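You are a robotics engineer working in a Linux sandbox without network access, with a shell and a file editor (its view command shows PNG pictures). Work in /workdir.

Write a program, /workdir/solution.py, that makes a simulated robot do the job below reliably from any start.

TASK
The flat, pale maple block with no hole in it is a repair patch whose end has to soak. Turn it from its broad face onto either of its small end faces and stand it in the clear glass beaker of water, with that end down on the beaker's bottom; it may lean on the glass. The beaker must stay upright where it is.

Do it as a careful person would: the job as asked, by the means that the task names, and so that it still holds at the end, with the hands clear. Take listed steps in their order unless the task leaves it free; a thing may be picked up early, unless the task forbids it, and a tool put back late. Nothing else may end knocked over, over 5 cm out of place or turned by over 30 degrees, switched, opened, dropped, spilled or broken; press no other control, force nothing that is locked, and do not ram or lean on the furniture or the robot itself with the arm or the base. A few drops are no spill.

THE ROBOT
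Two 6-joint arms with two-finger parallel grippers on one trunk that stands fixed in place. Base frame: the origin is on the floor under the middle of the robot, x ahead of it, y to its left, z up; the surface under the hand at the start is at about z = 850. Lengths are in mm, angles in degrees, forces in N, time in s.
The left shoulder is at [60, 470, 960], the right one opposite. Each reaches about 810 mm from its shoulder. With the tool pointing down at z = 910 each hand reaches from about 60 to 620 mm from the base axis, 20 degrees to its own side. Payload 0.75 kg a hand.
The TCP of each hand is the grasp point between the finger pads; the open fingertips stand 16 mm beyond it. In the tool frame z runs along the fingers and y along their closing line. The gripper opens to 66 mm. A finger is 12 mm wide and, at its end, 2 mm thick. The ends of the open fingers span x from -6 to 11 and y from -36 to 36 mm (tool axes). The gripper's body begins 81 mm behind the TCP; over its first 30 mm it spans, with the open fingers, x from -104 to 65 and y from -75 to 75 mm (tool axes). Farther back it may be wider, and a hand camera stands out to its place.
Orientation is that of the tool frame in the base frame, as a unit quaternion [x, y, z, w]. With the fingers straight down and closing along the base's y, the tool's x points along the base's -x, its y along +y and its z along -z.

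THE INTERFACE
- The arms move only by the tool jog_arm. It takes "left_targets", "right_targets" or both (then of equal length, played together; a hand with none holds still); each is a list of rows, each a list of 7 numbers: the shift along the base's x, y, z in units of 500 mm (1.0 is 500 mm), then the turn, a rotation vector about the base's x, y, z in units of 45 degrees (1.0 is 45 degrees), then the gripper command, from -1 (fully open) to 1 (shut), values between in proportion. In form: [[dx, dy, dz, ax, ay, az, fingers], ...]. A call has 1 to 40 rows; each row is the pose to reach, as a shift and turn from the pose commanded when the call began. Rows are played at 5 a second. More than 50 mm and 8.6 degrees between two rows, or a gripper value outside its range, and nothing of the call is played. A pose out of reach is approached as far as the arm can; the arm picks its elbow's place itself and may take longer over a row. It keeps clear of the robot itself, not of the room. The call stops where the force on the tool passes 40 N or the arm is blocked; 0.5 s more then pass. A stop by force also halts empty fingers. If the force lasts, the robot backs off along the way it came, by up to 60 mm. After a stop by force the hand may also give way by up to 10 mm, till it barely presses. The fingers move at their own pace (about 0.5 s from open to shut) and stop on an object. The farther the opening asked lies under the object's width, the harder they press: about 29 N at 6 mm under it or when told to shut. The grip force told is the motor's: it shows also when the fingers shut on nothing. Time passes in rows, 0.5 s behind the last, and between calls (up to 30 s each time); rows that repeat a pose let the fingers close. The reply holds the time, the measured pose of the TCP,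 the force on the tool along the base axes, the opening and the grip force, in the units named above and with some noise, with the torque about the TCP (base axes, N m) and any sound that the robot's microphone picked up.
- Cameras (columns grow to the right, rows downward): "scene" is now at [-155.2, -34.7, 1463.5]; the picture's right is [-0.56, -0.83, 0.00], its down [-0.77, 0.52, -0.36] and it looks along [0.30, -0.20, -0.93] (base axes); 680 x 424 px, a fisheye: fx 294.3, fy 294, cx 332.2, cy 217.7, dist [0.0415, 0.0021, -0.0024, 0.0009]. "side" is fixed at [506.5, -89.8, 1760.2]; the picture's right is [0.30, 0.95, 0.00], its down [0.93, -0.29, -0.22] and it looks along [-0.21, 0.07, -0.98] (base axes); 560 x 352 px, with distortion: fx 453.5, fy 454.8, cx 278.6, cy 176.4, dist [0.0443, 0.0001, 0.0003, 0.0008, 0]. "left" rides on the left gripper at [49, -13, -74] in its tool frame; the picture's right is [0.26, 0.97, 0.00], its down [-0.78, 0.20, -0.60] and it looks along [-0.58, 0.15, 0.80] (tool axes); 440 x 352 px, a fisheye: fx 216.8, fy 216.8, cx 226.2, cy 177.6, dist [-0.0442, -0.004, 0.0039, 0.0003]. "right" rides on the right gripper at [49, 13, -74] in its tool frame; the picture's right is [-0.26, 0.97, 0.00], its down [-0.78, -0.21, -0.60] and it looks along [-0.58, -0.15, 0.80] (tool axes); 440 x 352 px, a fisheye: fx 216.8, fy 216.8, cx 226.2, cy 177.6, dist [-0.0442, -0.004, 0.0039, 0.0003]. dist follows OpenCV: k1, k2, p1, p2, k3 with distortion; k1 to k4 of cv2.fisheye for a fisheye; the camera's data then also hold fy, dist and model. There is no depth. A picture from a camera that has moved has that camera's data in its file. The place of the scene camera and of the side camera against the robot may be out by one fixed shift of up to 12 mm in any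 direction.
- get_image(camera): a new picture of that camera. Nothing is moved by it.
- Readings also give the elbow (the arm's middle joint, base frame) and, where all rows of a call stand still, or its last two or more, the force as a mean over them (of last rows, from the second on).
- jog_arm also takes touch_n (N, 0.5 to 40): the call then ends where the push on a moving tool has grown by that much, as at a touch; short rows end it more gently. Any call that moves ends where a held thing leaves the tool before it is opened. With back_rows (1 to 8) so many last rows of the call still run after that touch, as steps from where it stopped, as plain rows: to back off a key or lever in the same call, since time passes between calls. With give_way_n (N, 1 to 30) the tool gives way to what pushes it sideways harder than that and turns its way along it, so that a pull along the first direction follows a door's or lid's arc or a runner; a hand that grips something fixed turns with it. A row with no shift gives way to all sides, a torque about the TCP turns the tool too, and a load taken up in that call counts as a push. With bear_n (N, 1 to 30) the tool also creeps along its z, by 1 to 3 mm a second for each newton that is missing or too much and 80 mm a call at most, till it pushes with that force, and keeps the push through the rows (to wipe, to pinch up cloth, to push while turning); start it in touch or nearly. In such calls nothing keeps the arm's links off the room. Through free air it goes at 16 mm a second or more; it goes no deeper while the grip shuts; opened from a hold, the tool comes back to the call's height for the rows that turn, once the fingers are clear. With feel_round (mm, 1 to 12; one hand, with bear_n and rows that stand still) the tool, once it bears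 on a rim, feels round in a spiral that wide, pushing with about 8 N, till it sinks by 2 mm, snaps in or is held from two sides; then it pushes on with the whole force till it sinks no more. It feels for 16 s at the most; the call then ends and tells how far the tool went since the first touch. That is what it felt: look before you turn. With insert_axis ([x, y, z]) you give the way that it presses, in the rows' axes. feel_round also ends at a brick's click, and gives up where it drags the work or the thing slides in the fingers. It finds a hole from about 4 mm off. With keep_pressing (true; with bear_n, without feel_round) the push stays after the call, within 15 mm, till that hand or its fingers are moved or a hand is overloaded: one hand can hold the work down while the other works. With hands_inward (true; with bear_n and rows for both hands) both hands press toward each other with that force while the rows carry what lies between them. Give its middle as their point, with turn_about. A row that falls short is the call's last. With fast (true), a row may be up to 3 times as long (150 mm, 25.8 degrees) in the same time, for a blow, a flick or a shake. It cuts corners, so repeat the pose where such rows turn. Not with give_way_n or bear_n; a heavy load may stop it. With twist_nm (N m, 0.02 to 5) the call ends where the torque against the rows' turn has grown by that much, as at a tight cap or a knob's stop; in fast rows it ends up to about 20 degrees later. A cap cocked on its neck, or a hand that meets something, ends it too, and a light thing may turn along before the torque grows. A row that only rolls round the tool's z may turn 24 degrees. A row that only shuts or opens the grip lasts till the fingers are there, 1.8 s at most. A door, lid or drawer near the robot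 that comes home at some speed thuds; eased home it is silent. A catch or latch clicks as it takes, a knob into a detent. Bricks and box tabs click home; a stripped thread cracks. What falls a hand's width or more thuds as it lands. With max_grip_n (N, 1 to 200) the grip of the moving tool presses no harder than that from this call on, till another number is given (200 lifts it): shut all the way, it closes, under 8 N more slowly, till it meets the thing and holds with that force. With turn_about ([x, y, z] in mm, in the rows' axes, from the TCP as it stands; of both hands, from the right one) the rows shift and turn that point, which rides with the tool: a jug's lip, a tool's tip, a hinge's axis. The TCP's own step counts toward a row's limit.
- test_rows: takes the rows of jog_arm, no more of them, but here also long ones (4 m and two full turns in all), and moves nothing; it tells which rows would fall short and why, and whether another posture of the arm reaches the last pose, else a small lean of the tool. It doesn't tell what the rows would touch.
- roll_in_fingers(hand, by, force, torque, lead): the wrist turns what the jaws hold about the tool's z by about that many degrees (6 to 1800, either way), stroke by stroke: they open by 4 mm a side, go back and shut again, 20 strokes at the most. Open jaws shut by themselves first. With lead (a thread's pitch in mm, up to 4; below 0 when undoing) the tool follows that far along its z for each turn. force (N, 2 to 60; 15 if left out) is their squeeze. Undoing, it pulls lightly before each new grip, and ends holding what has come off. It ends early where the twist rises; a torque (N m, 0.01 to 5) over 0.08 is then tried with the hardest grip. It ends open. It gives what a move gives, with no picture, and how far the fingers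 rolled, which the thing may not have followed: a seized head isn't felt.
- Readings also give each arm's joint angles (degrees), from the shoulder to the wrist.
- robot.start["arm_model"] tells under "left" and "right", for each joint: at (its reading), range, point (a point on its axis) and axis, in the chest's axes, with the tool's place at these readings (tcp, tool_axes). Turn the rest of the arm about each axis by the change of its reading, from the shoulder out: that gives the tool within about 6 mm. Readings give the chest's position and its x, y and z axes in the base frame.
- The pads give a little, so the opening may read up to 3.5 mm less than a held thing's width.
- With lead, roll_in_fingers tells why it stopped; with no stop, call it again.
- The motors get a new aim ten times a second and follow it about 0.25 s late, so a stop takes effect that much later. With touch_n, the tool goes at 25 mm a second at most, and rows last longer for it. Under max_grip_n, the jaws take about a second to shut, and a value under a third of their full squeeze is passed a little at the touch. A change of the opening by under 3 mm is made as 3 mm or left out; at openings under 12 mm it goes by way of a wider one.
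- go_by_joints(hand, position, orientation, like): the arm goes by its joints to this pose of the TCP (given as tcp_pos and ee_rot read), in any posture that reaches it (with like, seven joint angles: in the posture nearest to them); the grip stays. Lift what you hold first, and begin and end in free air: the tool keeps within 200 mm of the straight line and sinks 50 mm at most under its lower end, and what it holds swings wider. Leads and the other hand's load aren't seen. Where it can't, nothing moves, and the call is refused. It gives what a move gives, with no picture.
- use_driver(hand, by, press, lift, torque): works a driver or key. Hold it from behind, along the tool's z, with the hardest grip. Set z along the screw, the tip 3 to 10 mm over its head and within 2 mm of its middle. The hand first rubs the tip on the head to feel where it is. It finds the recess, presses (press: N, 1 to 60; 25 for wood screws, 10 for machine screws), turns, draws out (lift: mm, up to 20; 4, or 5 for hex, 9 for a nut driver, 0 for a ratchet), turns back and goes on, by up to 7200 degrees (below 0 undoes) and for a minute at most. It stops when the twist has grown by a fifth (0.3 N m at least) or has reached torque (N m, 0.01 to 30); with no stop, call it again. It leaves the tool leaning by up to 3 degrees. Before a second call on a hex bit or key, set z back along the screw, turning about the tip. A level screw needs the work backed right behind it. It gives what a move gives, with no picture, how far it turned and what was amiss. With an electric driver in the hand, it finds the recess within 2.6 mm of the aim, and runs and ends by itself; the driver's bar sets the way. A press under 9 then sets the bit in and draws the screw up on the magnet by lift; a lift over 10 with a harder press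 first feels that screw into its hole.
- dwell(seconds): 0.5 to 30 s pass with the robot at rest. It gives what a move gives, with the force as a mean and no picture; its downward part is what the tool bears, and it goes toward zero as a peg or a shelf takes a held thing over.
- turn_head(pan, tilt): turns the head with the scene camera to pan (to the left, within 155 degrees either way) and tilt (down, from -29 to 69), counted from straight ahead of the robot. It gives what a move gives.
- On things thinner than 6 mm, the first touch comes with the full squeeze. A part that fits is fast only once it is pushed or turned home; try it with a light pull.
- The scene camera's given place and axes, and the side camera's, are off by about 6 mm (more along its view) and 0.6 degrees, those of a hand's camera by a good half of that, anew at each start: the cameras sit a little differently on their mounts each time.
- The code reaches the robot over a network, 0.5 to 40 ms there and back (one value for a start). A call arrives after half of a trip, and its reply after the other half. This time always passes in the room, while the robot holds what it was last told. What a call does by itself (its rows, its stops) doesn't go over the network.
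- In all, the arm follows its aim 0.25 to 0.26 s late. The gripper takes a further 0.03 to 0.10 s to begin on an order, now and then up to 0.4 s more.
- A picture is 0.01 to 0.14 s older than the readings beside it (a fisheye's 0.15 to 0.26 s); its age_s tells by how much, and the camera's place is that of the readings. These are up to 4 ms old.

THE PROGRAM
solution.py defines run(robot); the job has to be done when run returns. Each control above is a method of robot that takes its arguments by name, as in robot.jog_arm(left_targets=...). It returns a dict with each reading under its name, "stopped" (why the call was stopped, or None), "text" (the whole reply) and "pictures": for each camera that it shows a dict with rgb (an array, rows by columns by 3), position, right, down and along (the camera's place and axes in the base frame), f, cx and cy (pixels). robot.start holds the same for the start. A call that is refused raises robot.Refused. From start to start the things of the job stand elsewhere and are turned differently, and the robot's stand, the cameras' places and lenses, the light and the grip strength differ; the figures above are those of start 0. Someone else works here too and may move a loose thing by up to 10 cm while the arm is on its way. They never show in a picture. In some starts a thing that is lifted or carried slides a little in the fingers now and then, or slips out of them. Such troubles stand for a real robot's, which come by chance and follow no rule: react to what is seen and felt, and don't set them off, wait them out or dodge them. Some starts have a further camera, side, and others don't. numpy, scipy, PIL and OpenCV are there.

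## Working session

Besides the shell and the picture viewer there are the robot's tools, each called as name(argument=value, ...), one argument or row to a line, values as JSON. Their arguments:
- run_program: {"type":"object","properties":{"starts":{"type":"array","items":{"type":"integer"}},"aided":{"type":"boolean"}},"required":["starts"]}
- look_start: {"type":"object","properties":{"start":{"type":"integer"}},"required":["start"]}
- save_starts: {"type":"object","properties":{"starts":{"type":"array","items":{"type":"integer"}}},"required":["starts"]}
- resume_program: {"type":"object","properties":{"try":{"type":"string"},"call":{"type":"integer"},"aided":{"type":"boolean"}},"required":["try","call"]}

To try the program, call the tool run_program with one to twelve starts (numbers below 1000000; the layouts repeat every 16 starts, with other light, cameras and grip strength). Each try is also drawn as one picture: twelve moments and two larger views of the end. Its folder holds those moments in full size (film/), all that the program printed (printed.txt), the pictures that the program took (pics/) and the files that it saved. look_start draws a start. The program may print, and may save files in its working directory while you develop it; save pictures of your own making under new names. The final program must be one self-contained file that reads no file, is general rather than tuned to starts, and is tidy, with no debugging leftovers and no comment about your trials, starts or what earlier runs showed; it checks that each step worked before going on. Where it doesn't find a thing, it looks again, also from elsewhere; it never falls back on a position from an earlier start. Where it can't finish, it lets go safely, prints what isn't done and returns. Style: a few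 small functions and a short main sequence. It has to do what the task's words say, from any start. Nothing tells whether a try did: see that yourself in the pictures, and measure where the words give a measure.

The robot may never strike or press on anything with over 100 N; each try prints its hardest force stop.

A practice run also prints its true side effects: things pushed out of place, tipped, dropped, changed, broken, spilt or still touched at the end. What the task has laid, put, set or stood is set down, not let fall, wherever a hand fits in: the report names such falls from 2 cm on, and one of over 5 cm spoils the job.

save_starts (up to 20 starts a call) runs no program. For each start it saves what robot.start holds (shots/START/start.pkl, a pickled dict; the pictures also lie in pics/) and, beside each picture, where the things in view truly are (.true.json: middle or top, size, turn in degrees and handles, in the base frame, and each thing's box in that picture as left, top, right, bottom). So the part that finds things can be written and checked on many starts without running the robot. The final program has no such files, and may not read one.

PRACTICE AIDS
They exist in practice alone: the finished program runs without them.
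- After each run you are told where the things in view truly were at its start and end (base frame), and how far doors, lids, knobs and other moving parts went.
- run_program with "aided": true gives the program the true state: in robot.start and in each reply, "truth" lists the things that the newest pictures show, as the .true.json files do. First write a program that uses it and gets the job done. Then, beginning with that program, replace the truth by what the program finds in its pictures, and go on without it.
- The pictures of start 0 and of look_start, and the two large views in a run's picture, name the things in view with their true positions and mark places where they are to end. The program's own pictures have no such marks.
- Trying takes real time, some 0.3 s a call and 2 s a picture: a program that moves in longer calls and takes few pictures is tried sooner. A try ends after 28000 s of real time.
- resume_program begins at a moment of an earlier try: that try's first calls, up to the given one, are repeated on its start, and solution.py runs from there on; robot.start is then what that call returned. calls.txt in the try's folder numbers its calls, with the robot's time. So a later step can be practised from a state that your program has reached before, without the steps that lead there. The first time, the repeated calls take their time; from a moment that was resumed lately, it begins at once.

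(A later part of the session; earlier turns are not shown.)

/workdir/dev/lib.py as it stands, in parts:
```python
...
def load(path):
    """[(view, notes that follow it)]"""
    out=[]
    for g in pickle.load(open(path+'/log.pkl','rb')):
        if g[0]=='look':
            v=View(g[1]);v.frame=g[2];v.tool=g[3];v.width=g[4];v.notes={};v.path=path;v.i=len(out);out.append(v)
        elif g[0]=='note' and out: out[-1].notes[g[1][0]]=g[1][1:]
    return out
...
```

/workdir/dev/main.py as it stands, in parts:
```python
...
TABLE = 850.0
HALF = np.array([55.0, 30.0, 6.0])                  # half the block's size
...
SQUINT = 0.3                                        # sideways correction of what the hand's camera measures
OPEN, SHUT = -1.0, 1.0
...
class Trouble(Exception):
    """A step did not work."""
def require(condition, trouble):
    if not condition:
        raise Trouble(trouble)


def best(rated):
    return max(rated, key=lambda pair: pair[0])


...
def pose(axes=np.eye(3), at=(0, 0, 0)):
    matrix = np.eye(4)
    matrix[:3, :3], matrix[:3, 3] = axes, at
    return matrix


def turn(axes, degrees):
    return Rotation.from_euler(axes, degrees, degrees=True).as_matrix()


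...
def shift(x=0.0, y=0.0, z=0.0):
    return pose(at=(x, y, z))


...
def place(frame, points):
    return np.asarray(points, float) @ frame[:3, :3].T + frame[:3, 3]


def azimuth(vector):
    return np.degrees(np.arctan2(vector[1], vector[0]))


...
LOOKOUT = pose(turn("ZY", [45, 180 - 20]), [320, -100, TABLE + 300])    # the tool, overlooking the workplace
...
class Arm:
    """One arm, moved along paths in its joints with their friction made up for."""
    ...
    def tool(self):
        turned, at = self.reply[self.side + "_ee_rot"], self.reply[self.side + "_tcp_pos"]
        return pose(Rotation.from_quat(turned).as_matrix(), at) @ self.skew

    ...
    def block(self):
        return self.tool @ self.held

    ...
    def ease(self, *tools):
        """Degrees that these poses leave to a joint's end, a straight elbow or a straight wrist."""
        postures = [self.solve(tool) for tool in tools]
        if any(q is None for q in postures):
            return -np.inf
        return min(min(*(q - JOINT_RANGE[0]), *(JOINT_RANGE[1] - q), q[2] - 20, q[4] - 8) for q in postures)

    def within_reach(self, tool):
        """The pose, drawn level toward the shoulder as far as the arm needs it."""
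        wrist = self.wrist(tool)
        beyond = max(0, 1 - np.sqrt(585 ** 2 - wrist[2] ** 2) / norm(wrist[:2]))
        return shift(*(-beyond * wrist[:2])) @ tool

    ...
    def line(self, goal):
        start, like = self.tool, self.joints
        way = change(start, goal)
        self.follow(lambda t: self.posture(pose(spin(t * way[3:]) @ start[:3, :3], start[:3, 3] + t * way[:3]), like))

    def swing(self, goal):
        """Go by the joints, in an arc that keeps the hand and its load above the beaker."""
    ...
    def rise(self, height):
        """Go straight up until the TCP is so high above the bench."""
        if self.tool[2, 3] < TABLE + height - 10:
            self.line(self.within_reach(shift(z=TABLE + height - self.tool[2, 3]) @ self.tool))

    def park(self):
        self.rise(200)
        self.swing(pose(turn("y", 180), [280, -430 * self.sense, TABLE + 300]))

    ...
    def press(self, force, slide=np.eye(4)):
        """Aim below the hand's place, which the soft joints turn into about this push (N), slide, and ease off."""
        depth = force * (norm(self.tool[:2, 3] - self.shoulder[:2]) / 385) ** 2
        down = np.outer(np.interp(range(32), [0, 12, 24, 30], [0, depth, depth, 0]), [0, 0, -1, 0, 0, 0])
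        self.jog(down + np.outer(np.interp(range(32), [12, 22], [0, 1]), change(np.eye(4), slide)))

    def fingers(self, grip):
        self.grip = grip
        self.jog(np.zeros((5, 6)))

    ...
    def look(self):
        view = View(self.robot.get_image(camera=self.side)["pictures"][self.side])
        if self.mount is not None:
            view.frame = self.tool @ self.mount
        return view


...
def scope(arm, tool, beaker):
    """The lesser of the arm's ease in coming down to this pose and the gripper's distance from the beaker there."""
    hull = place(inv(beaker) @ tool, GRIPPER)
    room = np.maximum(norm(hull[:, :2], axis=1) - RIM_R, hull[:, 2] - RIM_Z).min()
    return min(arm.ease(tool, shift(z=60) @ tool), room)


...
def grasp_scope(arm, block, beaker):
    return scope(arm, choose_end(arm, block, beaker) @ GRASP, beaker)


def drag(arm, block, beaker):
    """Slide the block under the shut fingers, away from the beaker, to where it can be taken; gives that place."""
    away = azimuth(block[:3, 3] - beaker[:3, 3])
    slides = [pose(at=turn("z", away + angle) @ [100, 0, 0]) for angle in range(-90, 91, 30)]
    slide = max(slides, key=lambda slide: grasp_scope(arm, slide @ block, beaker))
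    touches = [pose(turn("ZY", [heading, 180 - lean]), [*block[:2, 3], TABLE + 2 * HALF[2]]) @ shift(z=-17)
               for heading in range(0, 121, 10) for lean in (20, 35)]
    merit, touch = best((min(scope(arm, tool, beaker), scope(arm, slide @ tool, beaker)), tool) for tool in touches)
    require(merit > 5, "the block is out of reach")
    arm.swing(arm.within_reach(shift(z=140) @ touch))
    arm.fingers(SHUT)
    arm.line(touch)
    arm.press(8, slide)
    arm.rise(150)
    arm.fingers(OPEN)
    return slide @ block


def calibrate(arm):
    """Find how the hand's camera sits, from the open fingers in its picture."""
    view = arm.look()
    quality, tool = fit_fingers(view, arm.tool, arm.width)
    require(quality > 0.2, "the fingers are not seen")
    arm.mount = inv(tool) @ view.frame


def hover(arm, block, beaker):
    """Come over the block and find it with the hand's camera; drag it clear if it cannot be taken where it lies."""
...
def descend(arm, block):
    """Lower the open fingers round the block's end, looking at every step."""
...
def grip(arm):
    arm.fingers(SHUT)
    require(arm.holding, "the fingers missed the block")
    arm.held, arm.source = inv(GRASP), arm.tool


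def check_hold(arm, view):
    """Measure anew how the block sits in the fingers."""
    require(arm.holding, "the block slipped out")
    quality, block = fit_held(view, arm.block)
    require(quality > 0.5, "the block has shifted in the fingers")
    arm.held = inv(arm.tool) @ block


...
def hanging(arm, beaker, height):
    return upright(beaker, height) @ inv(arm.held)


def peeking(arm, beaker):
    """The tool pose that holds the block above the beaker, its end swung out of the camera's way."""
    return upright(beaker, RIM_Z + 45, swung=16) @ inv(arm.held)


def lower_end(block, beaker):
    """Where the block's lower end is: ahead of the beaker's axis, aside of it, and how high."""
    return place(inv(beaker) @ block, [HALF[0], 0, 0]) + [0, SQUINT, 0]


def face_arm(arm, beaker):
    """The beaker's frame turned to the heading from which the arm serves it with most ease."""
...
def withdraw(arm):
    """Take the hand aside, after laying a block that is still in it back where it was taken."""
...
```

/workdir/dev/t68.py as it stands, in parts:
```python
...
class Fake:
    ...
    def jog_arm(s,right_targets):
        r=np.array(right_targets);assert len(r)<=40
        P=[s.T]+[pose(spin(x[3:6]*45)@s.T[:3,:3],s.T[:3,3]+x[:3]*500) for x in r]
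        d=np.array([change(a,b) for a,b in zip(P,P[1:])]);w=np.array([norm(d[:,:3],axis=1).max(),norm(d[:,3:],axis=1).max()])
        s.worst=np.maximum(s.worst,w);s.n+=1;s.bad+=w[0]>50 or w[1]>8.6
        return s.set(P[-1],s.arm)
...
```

View /workdir/v/ends_slips.png

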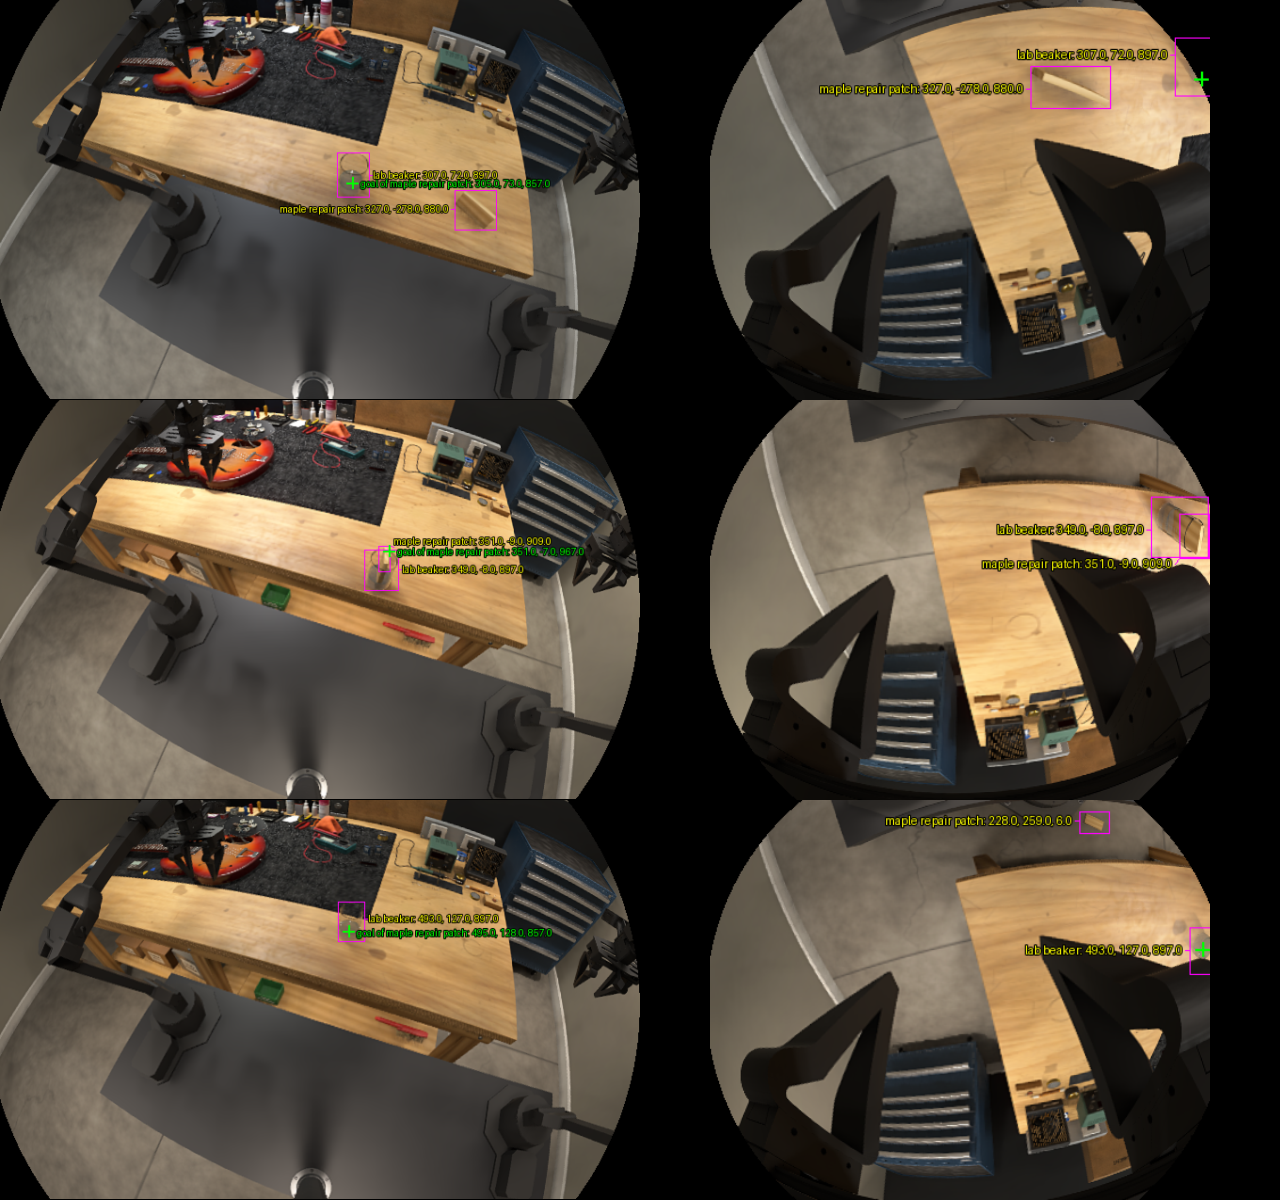

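```bash
cd /workdir; cat dev/devlog.py; echo ------; cat dev/hook3.py; echo ------; cat dev/base.py | head -60; echo -----; ls shots | wc -l; cat pics/$(ls pics | grep true | head -1) 2>/dev/null | head -60; ls pics | head; nproc; cat mont.py crop.py
```

```text
# ---- development logging
import pickle, traceback, sys as _sys
np.set_printoptions(precision=1, suppress=True, linewidth=170)
LOG=[]; NOTES=[]
def fmt(a):
    if isinstance(a,np.ndarray) and a.shape==(4,4): return str(np.r_[a[:3,3],Rotation.from_matrix(a[:3,:3]).as_euler('xyz',degrees=True)])
    if isinstance(a,(float,np.floating)): return f'{a:.2f}'
    return str(a)
def note(*a):
    NOTES.append(' '.join(fmt(x) for x in a)); LOG.append(('note',[str(x) if isinstance(x,Exception) else x for x in a]))
ARM=[]
def _wrap(name,after):
    f=globals()[name]
    def g(*a,**k):
        r=f(*a,**k)
        if ARM: after(_sys._getframe(1),ARM[0],r,*a)
        return r
    globals()[name]=g
def _lying(fr,arm,r,*a):
    if fr.f_code.co_name=='hover': note('hover',0,r[0],r[1])
    else: note('pick',fr.f_locals['heights'][0],r[0],change(fr.f_locals['goal'],inv(r[1])@arm.tool))
def _beaker(fr,arm,r,*a):
    n=fr.f_code.co_name;q,K=r;b=inv(K)@arm.block
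    if n=='<genexpr>': return
    if n=='carry': note('peek',0,q,K)
    else: note({'watch':'insert','seat':'lower','gap_below':'rim'}.get(n,n),q,place(b,[55,0,0]),b[:2,0]*57.3,K[:2,2]*57.3,place(K,[0,0,94]),arm.reply[arm.side+'_force'])
_wrap('search_block',lambda fr,arm,r,*a:note('search_block',r[0],r[1][:2,3]))
_wrap('search_beaker',lambda fr,arm,r,*a:note('search_beaker',r[0],r[1][:2,3]))
_wrap('fit_fingers',lambda fr,arm,r,*a:note('fingers',r[0],change(np.eye(4),inv(arm.tool)@r[1])))
_wrap('fit_lying',_lying);_wrap('fit_beaker',_beaker)
_wrap('fit_held',lambda fr,arm,r,*a:note('held',r[0],change(np.eye(4),GRASP@inv(arm.tool)@r[1])))
_wrap('fit_standing',lambda fr,arm,r,*a:note('standing',r[0]))
_wrap('gap_below',lambda fr,arm,r,*a:note('gap',r))
_wrap('trim',lambda fr,arm,r,*a:note('step'))
_look=Arm.look
def look(self):
    v=_look(self); LOG.append(('look',v.picture,v.frame,self.tool,self.width)); NOTES.append(f'  [look {sum(l[0]=="look" for l in LOG)-1} t={self.reply["clock"]} w={self.width}]'); return v
Arm.look=look
_jog=Arm.jog
def jog(self,*a,**k):
    if self.side=='right': ARM[:]=[self]
    _jog(self,*a,**k); LOG.append(('jog',self.side,{k:v for k,v in self.reply.items() if k!='pictures'}))
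    if self.reply['stopped']: NOTES.append('STOP '+self.reply['text'])
Arm.jog=jog
_init=Arm.__init__
def init(self,robot,side):
    _init(self,robot,side)
    if side=='right' and hasattr(robot,'jog_arm'): ARM[:]=[self]
Arm.__init__=init
_tinit=Trouble.__init__
def tinit(self,*a):
    Exception.__init__(self,*a)
    if ARM: note('trouble',str(a[0]),ARM[0].reply['clock'],ARM[0].tool[:3,3])
Trouble.__init__=tinit
_run=run
def run(robot):
    try: _run(robot)
    except Exception: NOTES.append(traceback.format_exc()); print(NOTES[-1][-500:])
    finally:
        pickle.dump(LOG,open('log.pkl','wb')); open('notes.txt','w').write('\n'.join(NOTES)+'\n')
------

def run(robot):
    arm=Arm(robot,'right');Arm(robot,'left').park();arm.park();arm.swing(LOOKOUT);v=arm.look()
    for f in search_block,search_beaker:
        s,T=f(v,WORKPLACE,WORKPLACE_SPAN);print(round(s,2),T[:2,3].round(),end=' ')
    cv2.imwrite('lookout.png',v.picture['rgb'][...,::-1])
------
import numpy as np, cv2
from scipy.spatial.transform import Rotation as Rot
from scipy.optimize import least_squares

def rot(axis, deg):
    return Rot.from_euler(axis, deg, degrees=True).as_matrix()
def pose(R=np.eye(3), p=(0,0,0)):
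    T=np.eye(4); T[:3,:3]=R; T[:3,3]=p; return T
def apply(T,P):
    return np.asarray(P,float)@T[:3,:3].T+T[:3,3]
inv=np.linalg.inv
def cam_pose(pic):
    R=Rot.from_matrix(np.column_stack([pic['right'],pic['down'],pic['along']])).as_matrix()
    return pose(R,pic['position'])
def project(pic,P):
    P=np.asarray(P,float)
    r=np.hypot(P[...,0],P[...,1])+1e-9
    k=pic.get('dist',np.zeros(5))
    if pic.get('model')=='fisheye':
        t=np.arctan2(r,P[...,2]); t2=t*t
        s=t*(1+t2*(k[0]+t2*(k[1]+t2*(k[2]+t2*k[3]))))/r
    else:
        z=np.maximum(P[...,2],1e-3); t2=(r/z)**2
        s=(1+t2*(k[0]+t2*(k[1]+t2*k[4])))/z
    return np.stack([pic['cx']+pic['f']*s*P[...,0],pic['cy']+pic.get('fy',pic['f'])*s*P[...,1]],-1)
def rays(pic,uv):
    uv=np.asarray(uv,float)
    x=(uv[...,0]-pic['cx'])/pic['f']; y=(uv[...,1]-pic['cy'])/pic['fy']
    d=np.hypot(x,y)+1e-9; t=d.copy(); k=pic['dist']
    for _ in range(8):
        t2=t*t; t=d/(1+t2*(k[0]+t2*(k[1]+t2*(k[2]+t2*k[3]))))
    return np.stack([np.sin(t)*x/d,np.sin(t)*y/d,np.cos(t)],-1)
def tool_pose(r,h):
    return pose(Rot.from_quat(r[h+'_ee_rot']).as_matrix(),r[h+'_tcp_pos'])
UP,FORE,HAND,OFF=305.9,300.,200.,11.31
LIM=np.array([[-175,175],[-104,70],[2,178],[-175,175],[-105,126],[-175,175]],float)
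def sh(h): return np.array([60.,470. if h=='left' else -470.,960.])
def fk(h,q):
    s=-1 if h=='left' else 1
    A=rot('z',s*q[0]); F=A@rot('y',q[1]+q[2]); R=F@rot('ZYZ',[s*q[3],q[4],s*q[5]])
    return pose(R,sh(h)+UP*(A@rot('y',q[1]+OFF))[:,2]+FORE*F[:,2]+HAND*R[:,2])
def ik(h,T):
    s=-1 if h=='left' else 1
    w=T[:3,3]-HAND*T[:3,2]-sh(h); d=np.linalg.norm(w)
    if d>=UP+FORE: return []
    az=np.degrees(np.arctan2(w[1],w[0])); el=np.degrees(np.arccos(w[2]/d))
    a=np.degrees(np.arccos((UP**2+d*d-FORE**2)/(2*UP*d))); b=np.degrees(np.arccos((FORE**2+d*d-UP**2)/(2*FORE*d)))
    q2=el-a-OFF; q4=el+b-q2
    e=Rot.from_matrix((rot('z',az)@rot('y',el+b)).T@T[:3,:3]).as_euler('ZYZ',degrees=True)
    out=[]
    for f in (e,np.array([e[0]+180,-e[1],e[2]+180])):
        f=(f+180)%360-180
        out.append(np.array([s*az,q2,q4,s*f[0],f[1],s*f[2]]))
    return out
def margin(q): return np.min(np.minimum(q-LIM[:,0],LIM[:,1]-q))
-----
156
2
import sys,cv2,numpy as np
def montage(files,out,cols,scale=1.0):
    ims=[cv2.imread(f) for f in files]
    ims=[cv2.resize(i,None,fx=scale,fy=scale,interpolation=cv2.INTER_AREA if scale<1 else cv2.INTER_CUBIC) for i in ims]
    h=max(i.shape[0] for i in ims);w=max(i.shape[1] for i in ims)
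    rows=(len(ims)+cols-1)//cols
    M=np.zeros((rows*h,cols*w,3),np.uint8)
    for k,i in enumerate(ims):
        cv2.putText(i,'/'.join(files[k].split('/')[-3:]).replace('pics/',''),(3,12),0,0.4,(0,255,0),1)
        M[k//cols*h:k//cols*h+i.shape[0],k%cols*w:k%cols*w+i.shape[1]]=i
    cv2.imwrite(out,M)
if __name__=='__main__':
    montage(sys.argv[4:],sys.argv[1],int(sys.argv[2]),float(sys.argv[3]))
import json,cv2,numpy as np
def crops(cam,name,starts,half,sc):
    out=[]
    for s in starts:
        im=cv2.imread(f'shots/{s}/pics/000_{cam}.png')
        t=[t for t in json.load(open(f'shots/{s}/pics/000_{cam}.true.json'))['things'] if name in t['name']][0]
        b=t['box'];c=((b[0]+b[2])/2,(b[1]+b[3])/2)
        p=cv2.getRectSubPix(im,(2*half,2*half),(round(c[0])-.5,round(c[1])-.5))
        out.append(cv2.resize(p,None,fx=sc,fy=sc,interpolation=cv2.INTER_CUBIC))
    return np.hstack(out)
M=np.vstack([crops('right','maple',[0,4,9,13],50,4),crops('right','beaker',[1,4,7,13],50,4),crops('scene','beaker',[0,1,4,5],40,5)])
cv2.imwrite('v/crop.png',M)
```

View /workdir/runs/039_start2019/pics/037_scene.png

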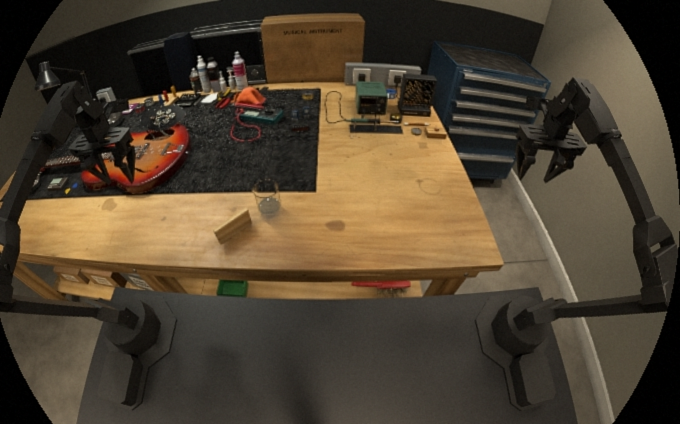

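```bash
cd /workdir; cat shots/0/pics/000_scene.true.json | head -70; grep -n "truth" dev/*.py | head -10; python3 - <<'E'
import json,glob
for s in range(16):
    t=json.load(open(f'/workdir/shots/{s}/pics/000_scene.true.json'))['things']
    print(s,[(x['name'][:6],x.get('middle'),x.get('turn')) for x in t])
E
```

```text
{"time_s": 0.0, "things": [{"name": "maple repair patch", "centre": [368.0, -114.0, 856.0], "size": [110.0, 60.0, 12.0], "yaw": -30.0, "tilt": 0, "foot_top_z": [850.0, 862.0], "box": [232, 115, 259, 151]}, {"name": "lab beaker", "centre": [530.0, -28.0, 897.0], "size": [75.0, 71.0, 95.0], "yaw": 76.0, "tilt": 0, "foot_top_z": [850.0, 945.0], "box": [172, 81, 213, 126]}]}dev/e1.py:3:    th={t['name'][:3]:t for t in robot.start['truth']}
dev/e5.py:37:    k=np.array([t for t in R.look('scene','scene2') and R.log[-1][2]['truth'] if 'beaker' in t['name']][0]['centre'])
dev/e6.py:9:    k=np.array([t for t in robot.start['truth'] if 'beaker' in t['name']][0]['centre'])
dev/t10.py:6:    t=[t for t in v.truth if 'beaker' in t['name']][0]
dev/t16.py:3:def truth(s):
dev/t16.py:10:    st=pickle.load(open(f'../shots/{s}/start.pkl','rb'));b,k=truth(s);L=LAY[s%16]
dev/t7.py:9:        v.tag,v.cam,v.truth=tag,cam,r.get('truth');out.append(v)
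dev/t7.py:15:    k=[t for t in V[0].truth if 'beaker' in t['name']][0]['centre']
dev/t8.py:16:    t=[t for t in V[0].truth if 'beaker' in t['name']][0];K=None
dev/t9.py:12:        t=[t for t in v.truth if 'beaker' in t['name']][0]
0 [('maple ', None, None), ('lab be', None, None)]
1 [('maple ', None, None), ('lab be', None, None)]
2 [('maple ', None, None), ('lab be', None, None)]
3 [('maple ', None, None), ('lab be', None, None)]
4 [('maple ', None, None), ('lab be', None, None)]
5 [('maple ', None, None), ('lab be', None, None)]
6 [('maple ', None, None), ('lab be', None, None)]
7 [('maple ', None, None), ('lab be', None, None)]
8 [('maple ', None, None), ('lab be', None, None)]
9 [('maple ', None, None), ('lab be', None, None)]
10 [('maple ', None, None), ('lab be', None, None)]
11 [('maple ', None, None), ('lab be', None, None)]
12 [('maple ', None, None), ('lab be', None, None)]
13 [('maple ', None, None), ('lab be', None, None)]
14 [('maple ', None, None), ('lab be', None, None)]
15 [('maple ', None, None), ('lab be', None, None)]
```

```bash
cd /workdir/dev && cp main.py main_v10.py && python3 - <<'E'
s=open('main.py').read()
old=s[s.index('def drag(arm'):s.index('def calibrate(arm')]
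new='''def shove(arm, point, slide, force, beaker):
    """Put the shut fingertips down at a point and slide them on, pressing down with this force."""
    touches = [pose(turn("ZY", [arm.sense * heading, 180 - lean]), point) @ shift(z=-17)
               for heading in range(0, 121, 10) for lean in (20, 35)]
    merit, touch = best((min(scope(arm, tool, beaker), scope(arm, slide @ tool, beaker)), tool) for tool in touches)
    require(merit > 5, "the block is out of reach")
    arm.swing(arm.within_reach(shift(z=140) @ touch))
    arm.fingers(SHUT)
    arm.line(touch)
    arm.press(force, slide)
    arm.rise(150)
    arm.fingers(OPEN)


def drag(arm, block, beaker):
    """Slide the block away from the beaker, to where it can be taken; gives that place."""
    away = azimuth(block[:3, 3] - beaker[:3, 3])
    slides = [pose(at=turn("z", away + angle) @ [100, 0, 0]) for angle in range(-90, 91, 30)]
    slide = max(slides, key=lambda slide: grasp_scope(arm, slide @ block, beaker))
    shove(arm, [*block[:2, 3], TABLE + 2 * HALF[2]], slide, 8, beaker)
    return slide @ block


def topple(arm, block, beaker):
    """Push the block over from its long narrow side; gives the place where it falls."""
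    falls = [block @ pose(turn("x", 90 * way), [0, HALF[2] - HALF[1], -way * (HALF[1] + HALF[2])]) for way in (-1, 1)]
    fallen = max(falls, key=lambda fall: grasp_scope(arm, fall, beaker))
    way = (fallen - block)[:3, 3] * [1, 1, 0] / (HALF[1] + HALF[2])
    shove(arm, block[:3, 3] - 50 * way + [0, 0, 10], pose(at=70 * way), 0, beaker)
    return fallen


'''
s=s.replace(old,new)
s=s.replace('''def lower_end(block, beaker):
    """Where the block's lower end is: ahead of the beaker's axis, aside of it, and how high."""
    return place(inv(beaker) @ block, [HALF[0], 0, 0]) + [0, SQUINT, 0]''','''def lower_end(block, beaker):
    """Where the block's lower end is: ahead of the beaker's axis, aside of it, and how high."""
    return place(inv(beaker) @ block, [HALF[0], 0, 0]) + [0, SQUINT, 0]''')
open('main.py','w').write(s)
E
python3 - <<'E'
import sys; sys.path.insert(0,'/workdir/dev')
from main import *
np.set_printoptions(precision=1,suppress=True)
B=pose(turn('ZX',[30,90]),[400,0,880])
print(B)
for way in (-1,1): print(B @ pose(turn("x", 90 * way), [0, HALF[2] - HALF[1], -way * (HALF[1] + HALF[2])]))
E
```

```text
[[  0.9  -0.    0.5 400. ]
 [  0.5   0.   -0.9   0. ]
 [  0.    1.    0.  880. ]
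 [  0.    0.    0.    1. ]]
[[  0.9  -0.5   0.  418. ]
 [  0.5   0.9  -0.  -31.2]
 [  0.    0.    1.  856. ]
 [  0.    0.    0.    1. ]]
[[  0.9   0.5   0.  382. ]
 [  0.5  -0.9  -0.   31.2]
 [  0.    0.   -1.  856. ]
 [  0.    0.    0.    1. ]]
```

```bash
cd /workdir/dev && python3 - <<'E'
s=open('main.py').read()
old=s[s.index('def topple(arm'):s.index('def calibrate(arm')]
new='''def topple(arm, block, beaker):
    """Push the block over from its long narrow side; gives the place where it falls."""
    def fallen(way):
        return shift(*(HALF[1] + HALF[2]) * way[:2], HALF[2] - HALF[1]) @ block @ pose(turn("x", -90))

    way = max(block[:3, 2], -block[:3, 2], key=lambda way: grasp_scope(arm, fallen(way), beaker))
    shove(arm, block[:3, 3] - 50 * way + [0, 0, 10], pose(at=70 * way), 0, beaker)
    return fallen(way)


'''
open('main.py','w').write(s.replace(old,new))
E
cat > hook4.py <<'E'

import pickle, traceback
DATA=[]
def _jog(self, changes):
    drop=getattr(self,'drop',None)
    grips=[self.grip]*len(changes)
    if drop is not None:
        k=int(drop*len(changes)); grips=[SHUT]*k+[OPEN]*(len(changes)-k); self.drop=None; self.grip=OPEN; self.dropped=True
        changes=list(changes)[:k+2]; grips=grips[:k+2]
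    rows=[[*(c[:3]/500).tolist(),*(c[3:]/45).tolist(),g] for c,g in zip(changes,grips)]
    self.reply=self.robot.jog_arm(**{self.side+'_targets':rows})
    if drop is not None: raise Trouble('dropped at %s'%self.tool[:3,3].round())
Arm.jog=_jog
def shot(robot,pan,tilt):
    robot.turn_head(pan=pan,tilt=tilt); r=robot.get_image(camera='scene')
    DATA.append((r['pictures']['scene'],r['truth'],'scene')); return r['truth']
def thing(t,name):
    return next((x for x in t if name in x['name']),None)
def run(robot):
    rng=np.random.default_rng(int(abs(robot.start['right_tcp_pos'][0]*1000+robot.start['right_tcp_pos'][1]*10)))
    arms=[Arm(robot,'right'),Arm(robot,'left')]
    try:
        for a in arms: a.park()
        for n in range(7):
            t=shot(robot,0,50); b,k=thing(t,'maple'),thing(t,'beaker')
            print('block',b and (b['centre'],b['yaw'],b['tilt'],b['size']),'beaker',k['centre'],k['tilt'])
            if b is None or b['centre'][2]<850 or k['tilt']>5 or n==6: break
            beaker=shift(*k['centre'][:2],TABLE); z=b['centre'][2]
            if abs(z-880)<1.5:
                shot(robot,-20,60); shot(robot,20,60)
                arms[0].swing(LOOKOUT); r=robot.get_image(camera='right'); DATA.append((r['pictures']['right'],r['truth'],'right')); arms[0].park()
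            elif abs(z-856)>1.5: break
            flat=pose(turn('z',b['yaw']),[*b['centre'][:2],856])
            arm=arms[0] if grasp_scope(arms[0],flat,beaker)>10 or grasp_scope(arms[1],flat,beaker)<=10 else arms[1]
            print('  arm',arm.side)
            try:
                if z>870:
                    print('  topple to',topple(arm,pose(turn('ZX',[b['yaw'],90]),b['centre']),beaker)[:3,3].round())
                else:
                    descend(arm,hover(arm,flat,beaker)); grip(arm); arm.rise(170)
                    goal=peeking(arm,face_arm(arm,beaker))
                    arm.drop=rng.uniform(0.15,0.8); print('  drop %.2f'%arm.drop)
                    arm.swing(goal)
            except Trouble as e: print('  ',e)
            withdraw(arm)
    except Exception: print(traceback.format_exc()[-700:])
    pickle.dump(DATA,open('data.pkl','wb'))
E
cat main.py hook4.py > ../solution.py; python3 -m py_compile ../solution.py && echo ok
```

```text
ok
```

run_program(
  starts=[300,301,302,303,304,305],
  aided=true,
)

```text
start 300: the program ran to its end; ended at 86 s after 43 calls; force stops 0; side effects: maple patch on the floor; picture: runs/040_start300/film.png
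truly, at the start (base frame, mm): maple repair patch middle [353.0, -69.0, 856.0], turned 174.0 degrees; lab beaker middle [493.0, 127.0, 897.0], turned 28.0 degrees
truly, at the end (base frame, mm): maple repair patch middle [375.0, -146.0, 6.0], turned -86.0 degrees; lab beaker middle [493.0, 127.0, 897.0], turned 28.0 degrees
block ([353.0, -69.0, 856.0], 174.0, 0, [110.0, 60.0, 12.0]) beaker [493.0, 127.0, 897.0] 0
  arm right
  drop 0.20
   dropped at [ 305.  -45. 1029.]
block ([352.0, -57.0, 856.0], -180.0, 0, [110.0, 60.0, 12.0]) beaker [493.0, 127.0, 897.0] 0
  arm right
  drop 0.73
   dropped at [ 307.   69. 1115.]
block ([375.0, -146.0, 6.0], -86.0, 180, [110.0, 60.0, 12.0]) beaker [493.0, 127.0, 897.0] 0

start 301: the program ran to its end; ended at 163 s after 100 calls; force stops 0; side effects: maple patch on the floor; picture: runs/040_start301/film.png
truly, at the start (base frame, mm): maple repair patch middle [354.0, -193.0, 856.0], turned 21.0 degrees; lab beaker middle [365.0, 7.0, 897.0], turned 166.0 degrees
truly, at the end (base frame, mm): maple repair patch middle [-307.0, -118.0, 6.0], turned 80.0 degrees; lab beaker middle [365.0, 7.0, 897.0], turned 166.0 degrees
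block ([354.0, -193.0, 856.0], 21.0, 0, [110.0, 60.0, 12.0]) beaker [365.0, 7.0, 897.0] 0
  arm right
   stopped in row 7 (right hand): the held thing left the tool; the commanded pose is now the measured one
block ([352.0, -191.0, 856.0], 22.0, 0, [110.0, 60.0, 12.0]) beaker [365.0, 7.0, 897.0] 0
  arm right
   stopped in row 8 (right hand): the held thing left the tool; the commanded pose is now the measured one
block ([347.0, -191.0, 856.0], 22.0, 0, [110.0, 60.0, 12.0]) beaker [365.0, 7.0, 897.0] 0
  arm right
  drop 0.23
   dropped at [ 290. -180. 1028.]
block ([335.0, -172.0, 856.0], 25.0, 0, [110.0, 60.0, 12.0]) beaker [365.0, 7.0, 897.0] 0
  arm right
  drop 0.15
   dropped at [ 284. -173. 1023.]
block ([334.0, -168.0, 856.0], 31.0, 0, [110.0, 60.0, 12.0]) beaker [365.0, 7.0, 897.0] 0
  arm right
   stopped in row 13 (right hand): the held thing left the tool; the commanded pose is now the measured one
block ([-307.0, -118.0, 6.0], 80.0, 180, [110.0, 60.0, 12.0]) beaker [365.0, 7.0, 897.0] 0

start 302: the program ran to its end; ended at 41 s after 22 calls; force stops 0; side effects: maple patch is still touched; picture: runs/040_start302/film.png
truly, at the start (base frame, mm): maple repair patch middle [370.0, -193.0, 856.0], turned 166.0 degrees; lab beaker middle [382.0, 64.0, 897.0], turned 19.0 degrees
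truly, at the end (base frame, mm): maple repair patch middle [93.0, 36.0, 863.0], turned -62.0 degrees; lab beaker middle [382.0, 64.0, 897.0], turned 19.0 degrees
block ([370.0, -193.0, 856.0], 166.0, 0, [110.0, 60.0, 12.0]) beaker [382.0, 64.0, 897.0] 0
  arm right
  drop 0.70
   dropped at [ 271.  -60. 1108.]
block ([93.0, 36.0, 863.0], -62.0, 90, [110.0, 60.0, 12.0]) beaker [382.0, 64.0, 897.0] 0

start 303: the program ran to its end; ended at 244 s after 119 calls; force stops 0; side effects: maple patch was dropped, not set down; picture: runs/040_start303/film.png
truly, at the start (base frame, mm): maple repair patch middle [266.0, -105.0, 856.0], turned -105.0 degrees; lab beaker middle [372.0, 133.0, 897.0], turned -122.0 degrees
truly, at the end (base frame, mm): maple repair patch middle [312.0, 200.0, 856.0], turned -104.0 degrees; lab beaker middle [372.0, 133.0, 897.0], turned -122.0 degrees
block ([266.0, -105.0, 856.0], -105.0, 0, [110.0, 60.0, 12.0]) beaker [372.0, 133.0, 897.0] 0
  arm right
  drop 0.77
   dropped at [ 376.  -58. 1070.]
block ([387.0, -120.0, 856.0], -68.0, 0, [110.0, 60.0, 12.0]) beaker [372.0, 133.0, 897.0] 0
  arm right
  drop 0.21
   dropped at [ 358.  -69. 1034.]
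block ([377.0, -115.0, 856.0], -66.0, 0, [110.0, 60.0, 12.0]) beaker [372.0, 133.0, 897.0] 0
  arm right
  drop 0.65
   dropped at [ 279.   26. 1117.]
block ([312.0, 179.0, 856.0], -106.0, 180, [110.0, 60.0, 12.0]) beaker [372.0, 133.0, 897.0] 0
  arm left
   stopped in row 6 (left hand): the held thing left the tool; the commanded pose is now the measured one
block ([313.0, 179.0, 856.0], -106.0, 180, [110.0, 60.0, 12.0]) beaker [372.0, 133.0, 897.0] 0
  arm left
  drop 0.18
   dropped at [ 322.  238. 1033.]
block ([309.0, 183.0, 856.0], -101.0, 180, [110.0, 60.0, 12.0]) beaker [372.0, 133.0, 897.0] 0
  arm left
   stopped in row 8 (left hand): the held thing left the tool; the commanded pose is now the measured one
block ([312.0, 200.0, 856.0], -104.0, 180, [110.0, 60.0, 12.0]) beaker [372.0, 133.0, 897.0] 0

start 304: the program ran to its end; ended at 126 s after 70 calls; force stops 0; side effects: maple patch on the floor; picture: runs/040_start304/film.png
truly, at the start (base frame, mm): maple repair patch middle [368.0, -114.0, 856.0], turned -30.0 degrees; lab beaker middle [530.0, -28.0, 897.0], turned 76.0 degrees
truly, at the end (base frame, mm): maple repair patch middle [463.0, -46.0, 6.0], turned -169.0 degrees; lab beaker middle [530.0, -28.0, 897.0], turned 76.0 degrees
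block ([368.0, -114.0, 856.0], -30.0, 0, [110.0, 60.0, 12.0]) beaker [530.0, -28.0, 897.0] 0
  arm right
  drop 0.29
   dropped at [ 320.  -72. 1045.]
block ([363.0, -91.0, 856.0], -23.0, 0, [110.0, 60.0, 12.0]) beaker [530.0, -28.0, 897.0] 0
  arm right
  drop 0.59
   dropped at [ 317.  -33. 1106.]
block ([336.0, -26.0, 856.0], -10.0, 0, [110.0, 60.0, 12.0]) beaker [530.0, -28.0, 897.0] 0
  arm right
  drop 0.44
   dropped at [ 297.   -5. 1075.]
block ([463.0, -46.0, 6.0], -169.0, 180, [110.0, 60.0, 12.0]) beaker [530.0, -28.0, 897.0] 0

start 305: the program ran to its end; ended at 230 s after 118 calls; force stops 0; side effects: none; picture: runs/040_start305/film.png
truly, at the start (base frame, mm): maple repair patch middle [395.0, -110.0, 856.0], turned 84.0 degrees; lab beaker middle [376.0, 80.0, 897.0], turned 74.0 degrees
truly, at the end (base frame, mm): maple repair patch middle [506.0, -248.0, 856.0], turned 63.0 degrees; lab beaker middle [376.0, 80.0, 897.0], turned 74.0 degrees
block ([395.0, -110.0, 856.0], 84.0, 0, [110.0, 60.0, 12.0]) beaker [376.0, 80.0, 897.0] 0
  arm right
   stopped in row 10 (right hand): the held thing left the tool; the commanded pose is now the measured one
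block ([397.0, -134.0, 856.0], 73.0, 0, [110.0, 60.0, 12.0]) beaker [376.0, 80.0, 897.0] 0
  arm right
  drop 0.26
   dropped at [ 397. -177. 1032.]
block ([405.0, -131.0, 856.0], 75.0, 0, [110.0, 60.0, 12.0]) beaker [376.0, 80.0, 897.0] 0
  arm right
  drop 0.33
   dropped at [ 409. -170. 1042.]
block ([419.0, -125.0, 856.0], 80.0, 0, [110.0, 60.0, 12.0]) beaker [376.0, 80.0, 897.0] 0
  arm right
   stopped in row 11 (right hand): the held thing left the tool; the commanded pose is now the measured one
block ([507.0, -196.0, 856.0], 107.0, 180, [110.0, 60.0, 12.0]) beaker [376.0, 80.0, 897.0] 0
  arm right
   stopped in row 8 (right hand): the held thing left the tool; the commanded pose is now the measured one
block ([517.0, -208.0, 856.0], 105.0, 180, [110.0, 60.0, 12.0]) beaker [376.0, 80.0, 897.0] 0
  arm right
  drop 0.63
   dropped at [ 505. -177. 1087.]
block ([506.0, -248.0, 856.0], 63.0, 0, [110.0, 60.0, 12.0]) beaker [376.0, 80.0, 897.0] 0
```

```bash
cd /workdir/dev && cat > hook5.py <<'E'

import pickle, traceback
DATA=[]
def shot(robot,pan,tilt):
    robot.turn_head(pan=pan,tilt=tilt); r=robot.get_image(camera='scene')
    DATA.append((r['pictures']['scene'],r['truth'],'scene')); return r['truth']
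def thing(t,name):
    return next((x for x in t if name in x['name']),None)
def state(robot):
    t=shot(robot,0,50); b,k=thing(t,'maple'),thing(t,'beaker')
    print('block',b and (b['centre'],b['yaw'],b['tilt']),'beaker',k['centre'],k['tilt'])
    require(b is not None and b['centre'][2]>850,'lost')
    return b,shift(*k['centre'][:2],TABLE)
def pinch(xy,yaw,z,lean):
    return pose(turn('ZY',[yaw,180-lean]),[*xy,TABLE+z])
def set_on_edge(robot,arm):
    for _ in range(5):
        b,beaker=state(robot)
        if abs(b['centre'][2]-880)<2: return b,beaker
        try:
            flat=pose(turn('z',b['yaw']),[*b['centre'][:2],856])
            descend(arm,hover(arm,flat,beaker)); grip(arm); arm.rise(170)
            spot=face_arm(arm,shift(430,-210,TABLE))
            arm.swing(hanging(arm,spot,60)); check_hold(arm,arm.look())
            arm.line(hanging(arm,spot,15)); arm.line(hanging(arm,spot,-3)); arm.fingers(OPEN)
            arm.line(shift(z=45)@arm.tool); arm.park()
            b,beaker=state(robot)
            if abs(b['centre'][2]-905)>2: continue
            way=spot[:3,1]*-1
            shove(arm,np.r_[b['centre'][:2],TABLE+88]-55*way,pose(at=85*way),0,beaker)
        except Trouble as e: print('  ',e)
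        withdraw(arm)
    raise Trouble('no edge')
def move_on_edge(arm,b,beaker,rng):
    yaw=max((b['yaw'],b['yaw']+180),key=lambda y:scope(arm,pinch(b['centre'][:2],y,48,15),beaker))
    a=pinch(b['centre'][:2],yaw,48,15)
    require(scope(arm,a,beaker)>5,'no scope')
    for _ in range(300):
        xy=rng.uniform([300,-300],[520,200]); g=pinch(xy,rng.uniform(-60,150),48,15)
        if scope(arm,g,beaker)>12 and norm(xy-beaker[:2,3])>110: break
    arm.swing(arm.within_reach(shift(z=110)@a)); arm.line(a); arm.fingers(SHUT)
    arm.line(arm.within_reach(shift(z=110)@arm.tool)); arm.swing(arm.within_reach(shift(z=110)@g)); arm.line(shift(z=12)@g); arm.line(shift(z=-3)@g); arm.fingers(OPEN)
    arm.park()
def run(robot):
    rng=np.random.default_rng(int(abs(robot.start['right_tcp_pos'][0]*1000+robot.start['right_tcp_pos'][1]*10)))
    arms=[Arm(robot,'right'),Arm(robot,'left')]; arm=arms[0]
    try:
        for a in arms: a.park()
        b,beaker=set_on_edge(robot,arm)
        for n in range(5):
            shot(robot,-20,60); shot(robot,20,60)
            arm.swing(LOOKOUT); r=robot.get_image(camera='right'); DATA.append((r['pictures']['right'],r['truth'],'right'))
            if n==4: break
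            try: move_on_edge(arm,b,beaker,rng)
            except Trouble as e: print('  ',e); withdraw(arm)
            b,beaker=state(robot)
            require(abs(b['centre'][2]-880)<2,'fell')
        print('  topple to',topple(arm,pose(turn('ZX',[b['yaw'],90]),b['centre']),beaker)[:3,3].round())
        arm.park(); state(robot)
    except Trouble as e: print(e)
    except Exception: print(traceback.format_exc()[-700:])
    pickle.dump(DATA,open('data.pkl','wb'))
E
cat main.py hook5.py > ../solution.py; python3 -m py_compile ../solution.py && echo ok
```

```text
ok
```

run_program(
  starts=[306,307,308],
  aided=true,
)

```text
start 306: the program ran to its end; ended at 183 s after 70 calls; force stops 0; side effects: none; picture: runs/041_start306/film.png
truly, at the start (base frame, mm): maple repair patch middle [323.0, -94.0, 856.0], turned 178.0 degrees; lab beaker middle [425.0, 91.0, 897.0], turned 70.0 degrees
truly, at the end (base frame, mm): maple repair patch middle [489.0, -209.0, 905.0], turned 84.0 degrees; lab beaker middle [425.0, 91.0, 897.0], turned 70.0 degrees
block ([323.0, -94.0, 856.0], 178.0, 0) beaker [425.0, 91.0, 897.0] 0
block ([426.0, -207.0, 905.0], 87.0, 90) beaker [425.0, 91.0, 897.0] 0
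block ([489.0, -209.0, 905.0], 84.0, 90) beaker [425.0, 91.0, 897.0] 0
   the block is not where it was seen
block ([489.0, -209.0, 905.0], 84.0, 90) beaker [425.0, 91.0, 897.0] 0
   the block is not where it was seen
block ([489.0, -209.0, 905.0], 84.0, 90) beaker [425.0, 91.0, 897.0] 0
   the block is not where it was seen
block ([489.0, -209.0, 905.0], 84.0, 90) beaker [425.0, 91.0, 897.0] 0
   the block is not where it was seen
no edge

start 307: the program ran to its end; ended at 186 s after 72 calls; force stops 0; side effects: none; picture: runs/041_start307/film.png
truly, at the start (base frame, mm): maple repair patch middle [414.0, -118.0, 856.0], turned -42.0 degrees; lab beaker middle [446.0, 165.0, 897.0], turned -77.0 degrees
truly, at the end (base frame, mm): maple repair patch middle [489.0, -216.0, 905.0], turned 85.0 degrees; lab beaker middle [446.0, 165.0, 897.0], turned -77.0 degrees
block ([414.0, -118.0, 856.0], -42.0, 0) beaker [446.0, 165.0, 897.0] 0
   the block has moved
block ([351.0, -184.0, 856.0], -44.0, 0) beaker [446.0, 165.0, 897.0] 0
block ([427.0, -214.0, 905.0], 83.0, 90) beaker [446.0, 165.0, 897.0] 0
block ([489.0, -216.0, 905.0], 85.0, 90) beaker [446.0, 165.0, 897.0] 0
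   the block is not where it was seen
block ([489.0, -216.0, 905.0], 85.0, 90) beaker [446.0, 165.0, 897.0] 0
   the block is not where it was seen
block ([489.0, -216.0, 905.0], 85.0, 90) beaker [446.0, 165.0, 897.0] 0
   the block is not where it was seen
no edge

start 308: the program ran to its end; ended at 187 s after 74 calls; force stops 0; side effects: none; picture: runs/041_start308/film.png
truly, at the start (base frame, mm): maple repair patch middle [433.0, -62.0, 856.0], turned -157.0 degrees; lab beaker middle [308.0, 73.0, 897.0], turned 177.0 degrees
truly, at the end (base frame, mm): maple repair patch middle [492.0, -221.0, 905.0], turned 84.0 degrees; lab beaker middle [308.0, 73.0, 897.0], turned 177.0 degrees
block ([433.0, -62.0, 856.0], -157.0, 0) beaker [308.0, 73.0, 897.0] 0
   the block has moved
block ([339.0, -37.0, 856.0], -162.0, 0) beaker [308.0, 73.0, 897.0] 0
block ([429.0, -217.0, 905.0], 83.0, 90) beaker [308.0, 73.0, 897.0] 0
block ([492.0, -221.0, 905.0], 84.0, 90) beaker [308.0, 73.0, 897.0] 0
   the block is not where it was seen
block ([492.0, -221.0, 905.0], 84.0, 90) beaker [308.0, 73.0, 897.0] 0
   the block is not where it was seen
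block ([492.0, -221.0, 905.0], 84.0, 90) beaker [308.0, 73.0, 897.0] 0
   the block is not where it was seen
no edge
```

```bash
cd /workdir/dev && python3 - <<'E'
s=open('hook5.py').read()
old=s[s.index("            way=spot[:3,1]*-1"):s.index("        except Trouble as e: print('  ',e)\n        withdraw")]
new='''            yaw=(b['yaw']%180)-90; way=turn('z',yaw)[:,0]; xy=(np.array(b['centre'])-14*way)[:2]
            a=pinch(xy,yaw,72,65); g=pinch(xy+[30,0],yaw,44,-25); print('ease',arm.ease(a,g))
            arm.swing(shift(z=150)@a@shift(z=-60)); arm.line(a@shift(z=-60)); arm.line(a); arm.fingers(SHUT)
            arm.line(shift(z=90)@arm.tool); arm.line(shift(z=90)@g); arm.line(shift(z=15)@g); arm.line(shift(z=-3)@g); arm.fingers(OPEN)
'''
open('hook5.py','w').write(s.replace(old,new).replace("for _ in range(5):\n        b,beaker=state(robot)\n        if abs(b['centre'][2]-880)<2: return b,beaker","for _ in range(5):\n        b,beaker=state(robot)\n        if abs(b['centre'][2]-880)<2: return b,beaker\n        require(b['centre'][2]<860,'on end')"))
E
cat main.py hook5.py > ../solution.py; python3 -m py_compile ../solution.py && echo ok
```

```text
ok
```

run_program(
  starts=[306,309],
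  aided=true,
)

```text
start 306: the program ran to its end; ended at 348 s after 133 calls; force stops 0; side effects: none; picture: runs/042_start306/film.png
truly, at the start (base frame, mm): maple repair patch middle [323.0, -94.0, 856.0], turned 178.0 degrees; lab beaker middle [425.0, 91.0, 897.0], turned 70.0 degrees
truly, at the end (base frame, mm): maple repair patch middle [336.0, -297.0, 856.0], turned 90.0 degrees; lab beaker middle [425.0, 91.0, 897.0], turned 70.0 degrees
block ([323.0, -94.0, 856.0], 178.0, 0) beaker [425.0, 91.0, 897.0] 0
block ([426.0, -207.0, 905.0], 87.0, 90) beaker [425.0, 91.0, 897.0] 0
ease 28.419635506216338
block ([421.0, -209.0, 880.0], -1.0, 90) beaker [425.0, 91.0, 897.0] 0
block ([321.0, -144.0, 880.0], 114.0, 90) beaker [425.0, 91.0, 897.0] 0
block ([398.0, -121.0, 880.0], -15.0, 90) beaker [425.0, 91.0, 897.0] 0
block ([429.0, -269.0, 880.0], 11.0, 90) beaker [425.0, 91.0, 897.0] 0
block ([302.0, -297.0, 880.0], 90.0, 90) beaker [425.0, 91.0, 897.0] 0
  topple to [ 338. -297.  856.]
block ([336.0, -297.0, 856.0], 90.0, 180) beaker [425.0, 91.0, 897.0] 0

start 309: the program ran to its end; ended at 442 s after 173 calls; force stops 0; side effects: none; picture: runs/042_start309/film.png
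truly, at the start (base frame, mm): maple repair patch middle [384.0, -139.0, 856.0], turned 120.0 degrees; lab beaker middle [450.0, 106.0, 897.0], turned -141.0 degrees
truly, at the end (base frame, mm): maple repair patch middle [363.0, -256.0, 856.0], turned 172.0 degrees; lab beaker middle [450.0, 106.0, 897.0], turned -141.0 degrees
block ([384.0, -139.0, 856.0], 120.0, 0) beaker [450.0, 106.0, 897.0] 0
block ([427.0, -209.0, 905.0], -5.0, 90) beaker [450.0, 106.0, 897.0] 0
ease 31.59367961790383
block ([453.0, -246.0, 856.0], 86.0, 0) beaker [450.0, 106.0, 897.0] 0
block ([434.0, -212.0, 905.0], 164.0, 90) beaker [450.0, 106.0, 897.0] 0
ease 28.788405517653487
block ([454.0, -246.0, 880.0], -108.0, 90) beaker [450.0, 106.0, 897.0] 0
block ([443.0, -125.0, 880.0], -120.0, 90) beaker [450.0, 106.0, 897.0] 0
block ([459.0, -201.0, 880.0], 126.0, 90) beaker [450.0, 106.0, 897.0] 0
block ([332.0, -266.0, 880.0], 123.0, 90) beaker [450.0, 106.0, 897.0] 0
block ([357.0, -291.0, 880.0], 172.0, 90) beaker [450.0, 106.0, 897.0] 0
  topple to [ 362. -255.  856.]
block ([363.0, -256.0, 856.0], 172.0, 180) beaker [450.0, 106.0, 897.0] 0
```

```bash
cd /workdir/dev && sed -i "s/yaw=(b\['yaw'\]%180)-90;/yaw=(azimuth(spot[:3,1])+90)%180-90;/; s/rng.uniform(\[300,-300\],\[520,200\])/rng.uniform([290,-260],[520,230])/" hook5.py && cat main.py hook5.py > ../solution.py; python3 -m py_compile ../solution.py && echo ok
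```

```text
ok
```

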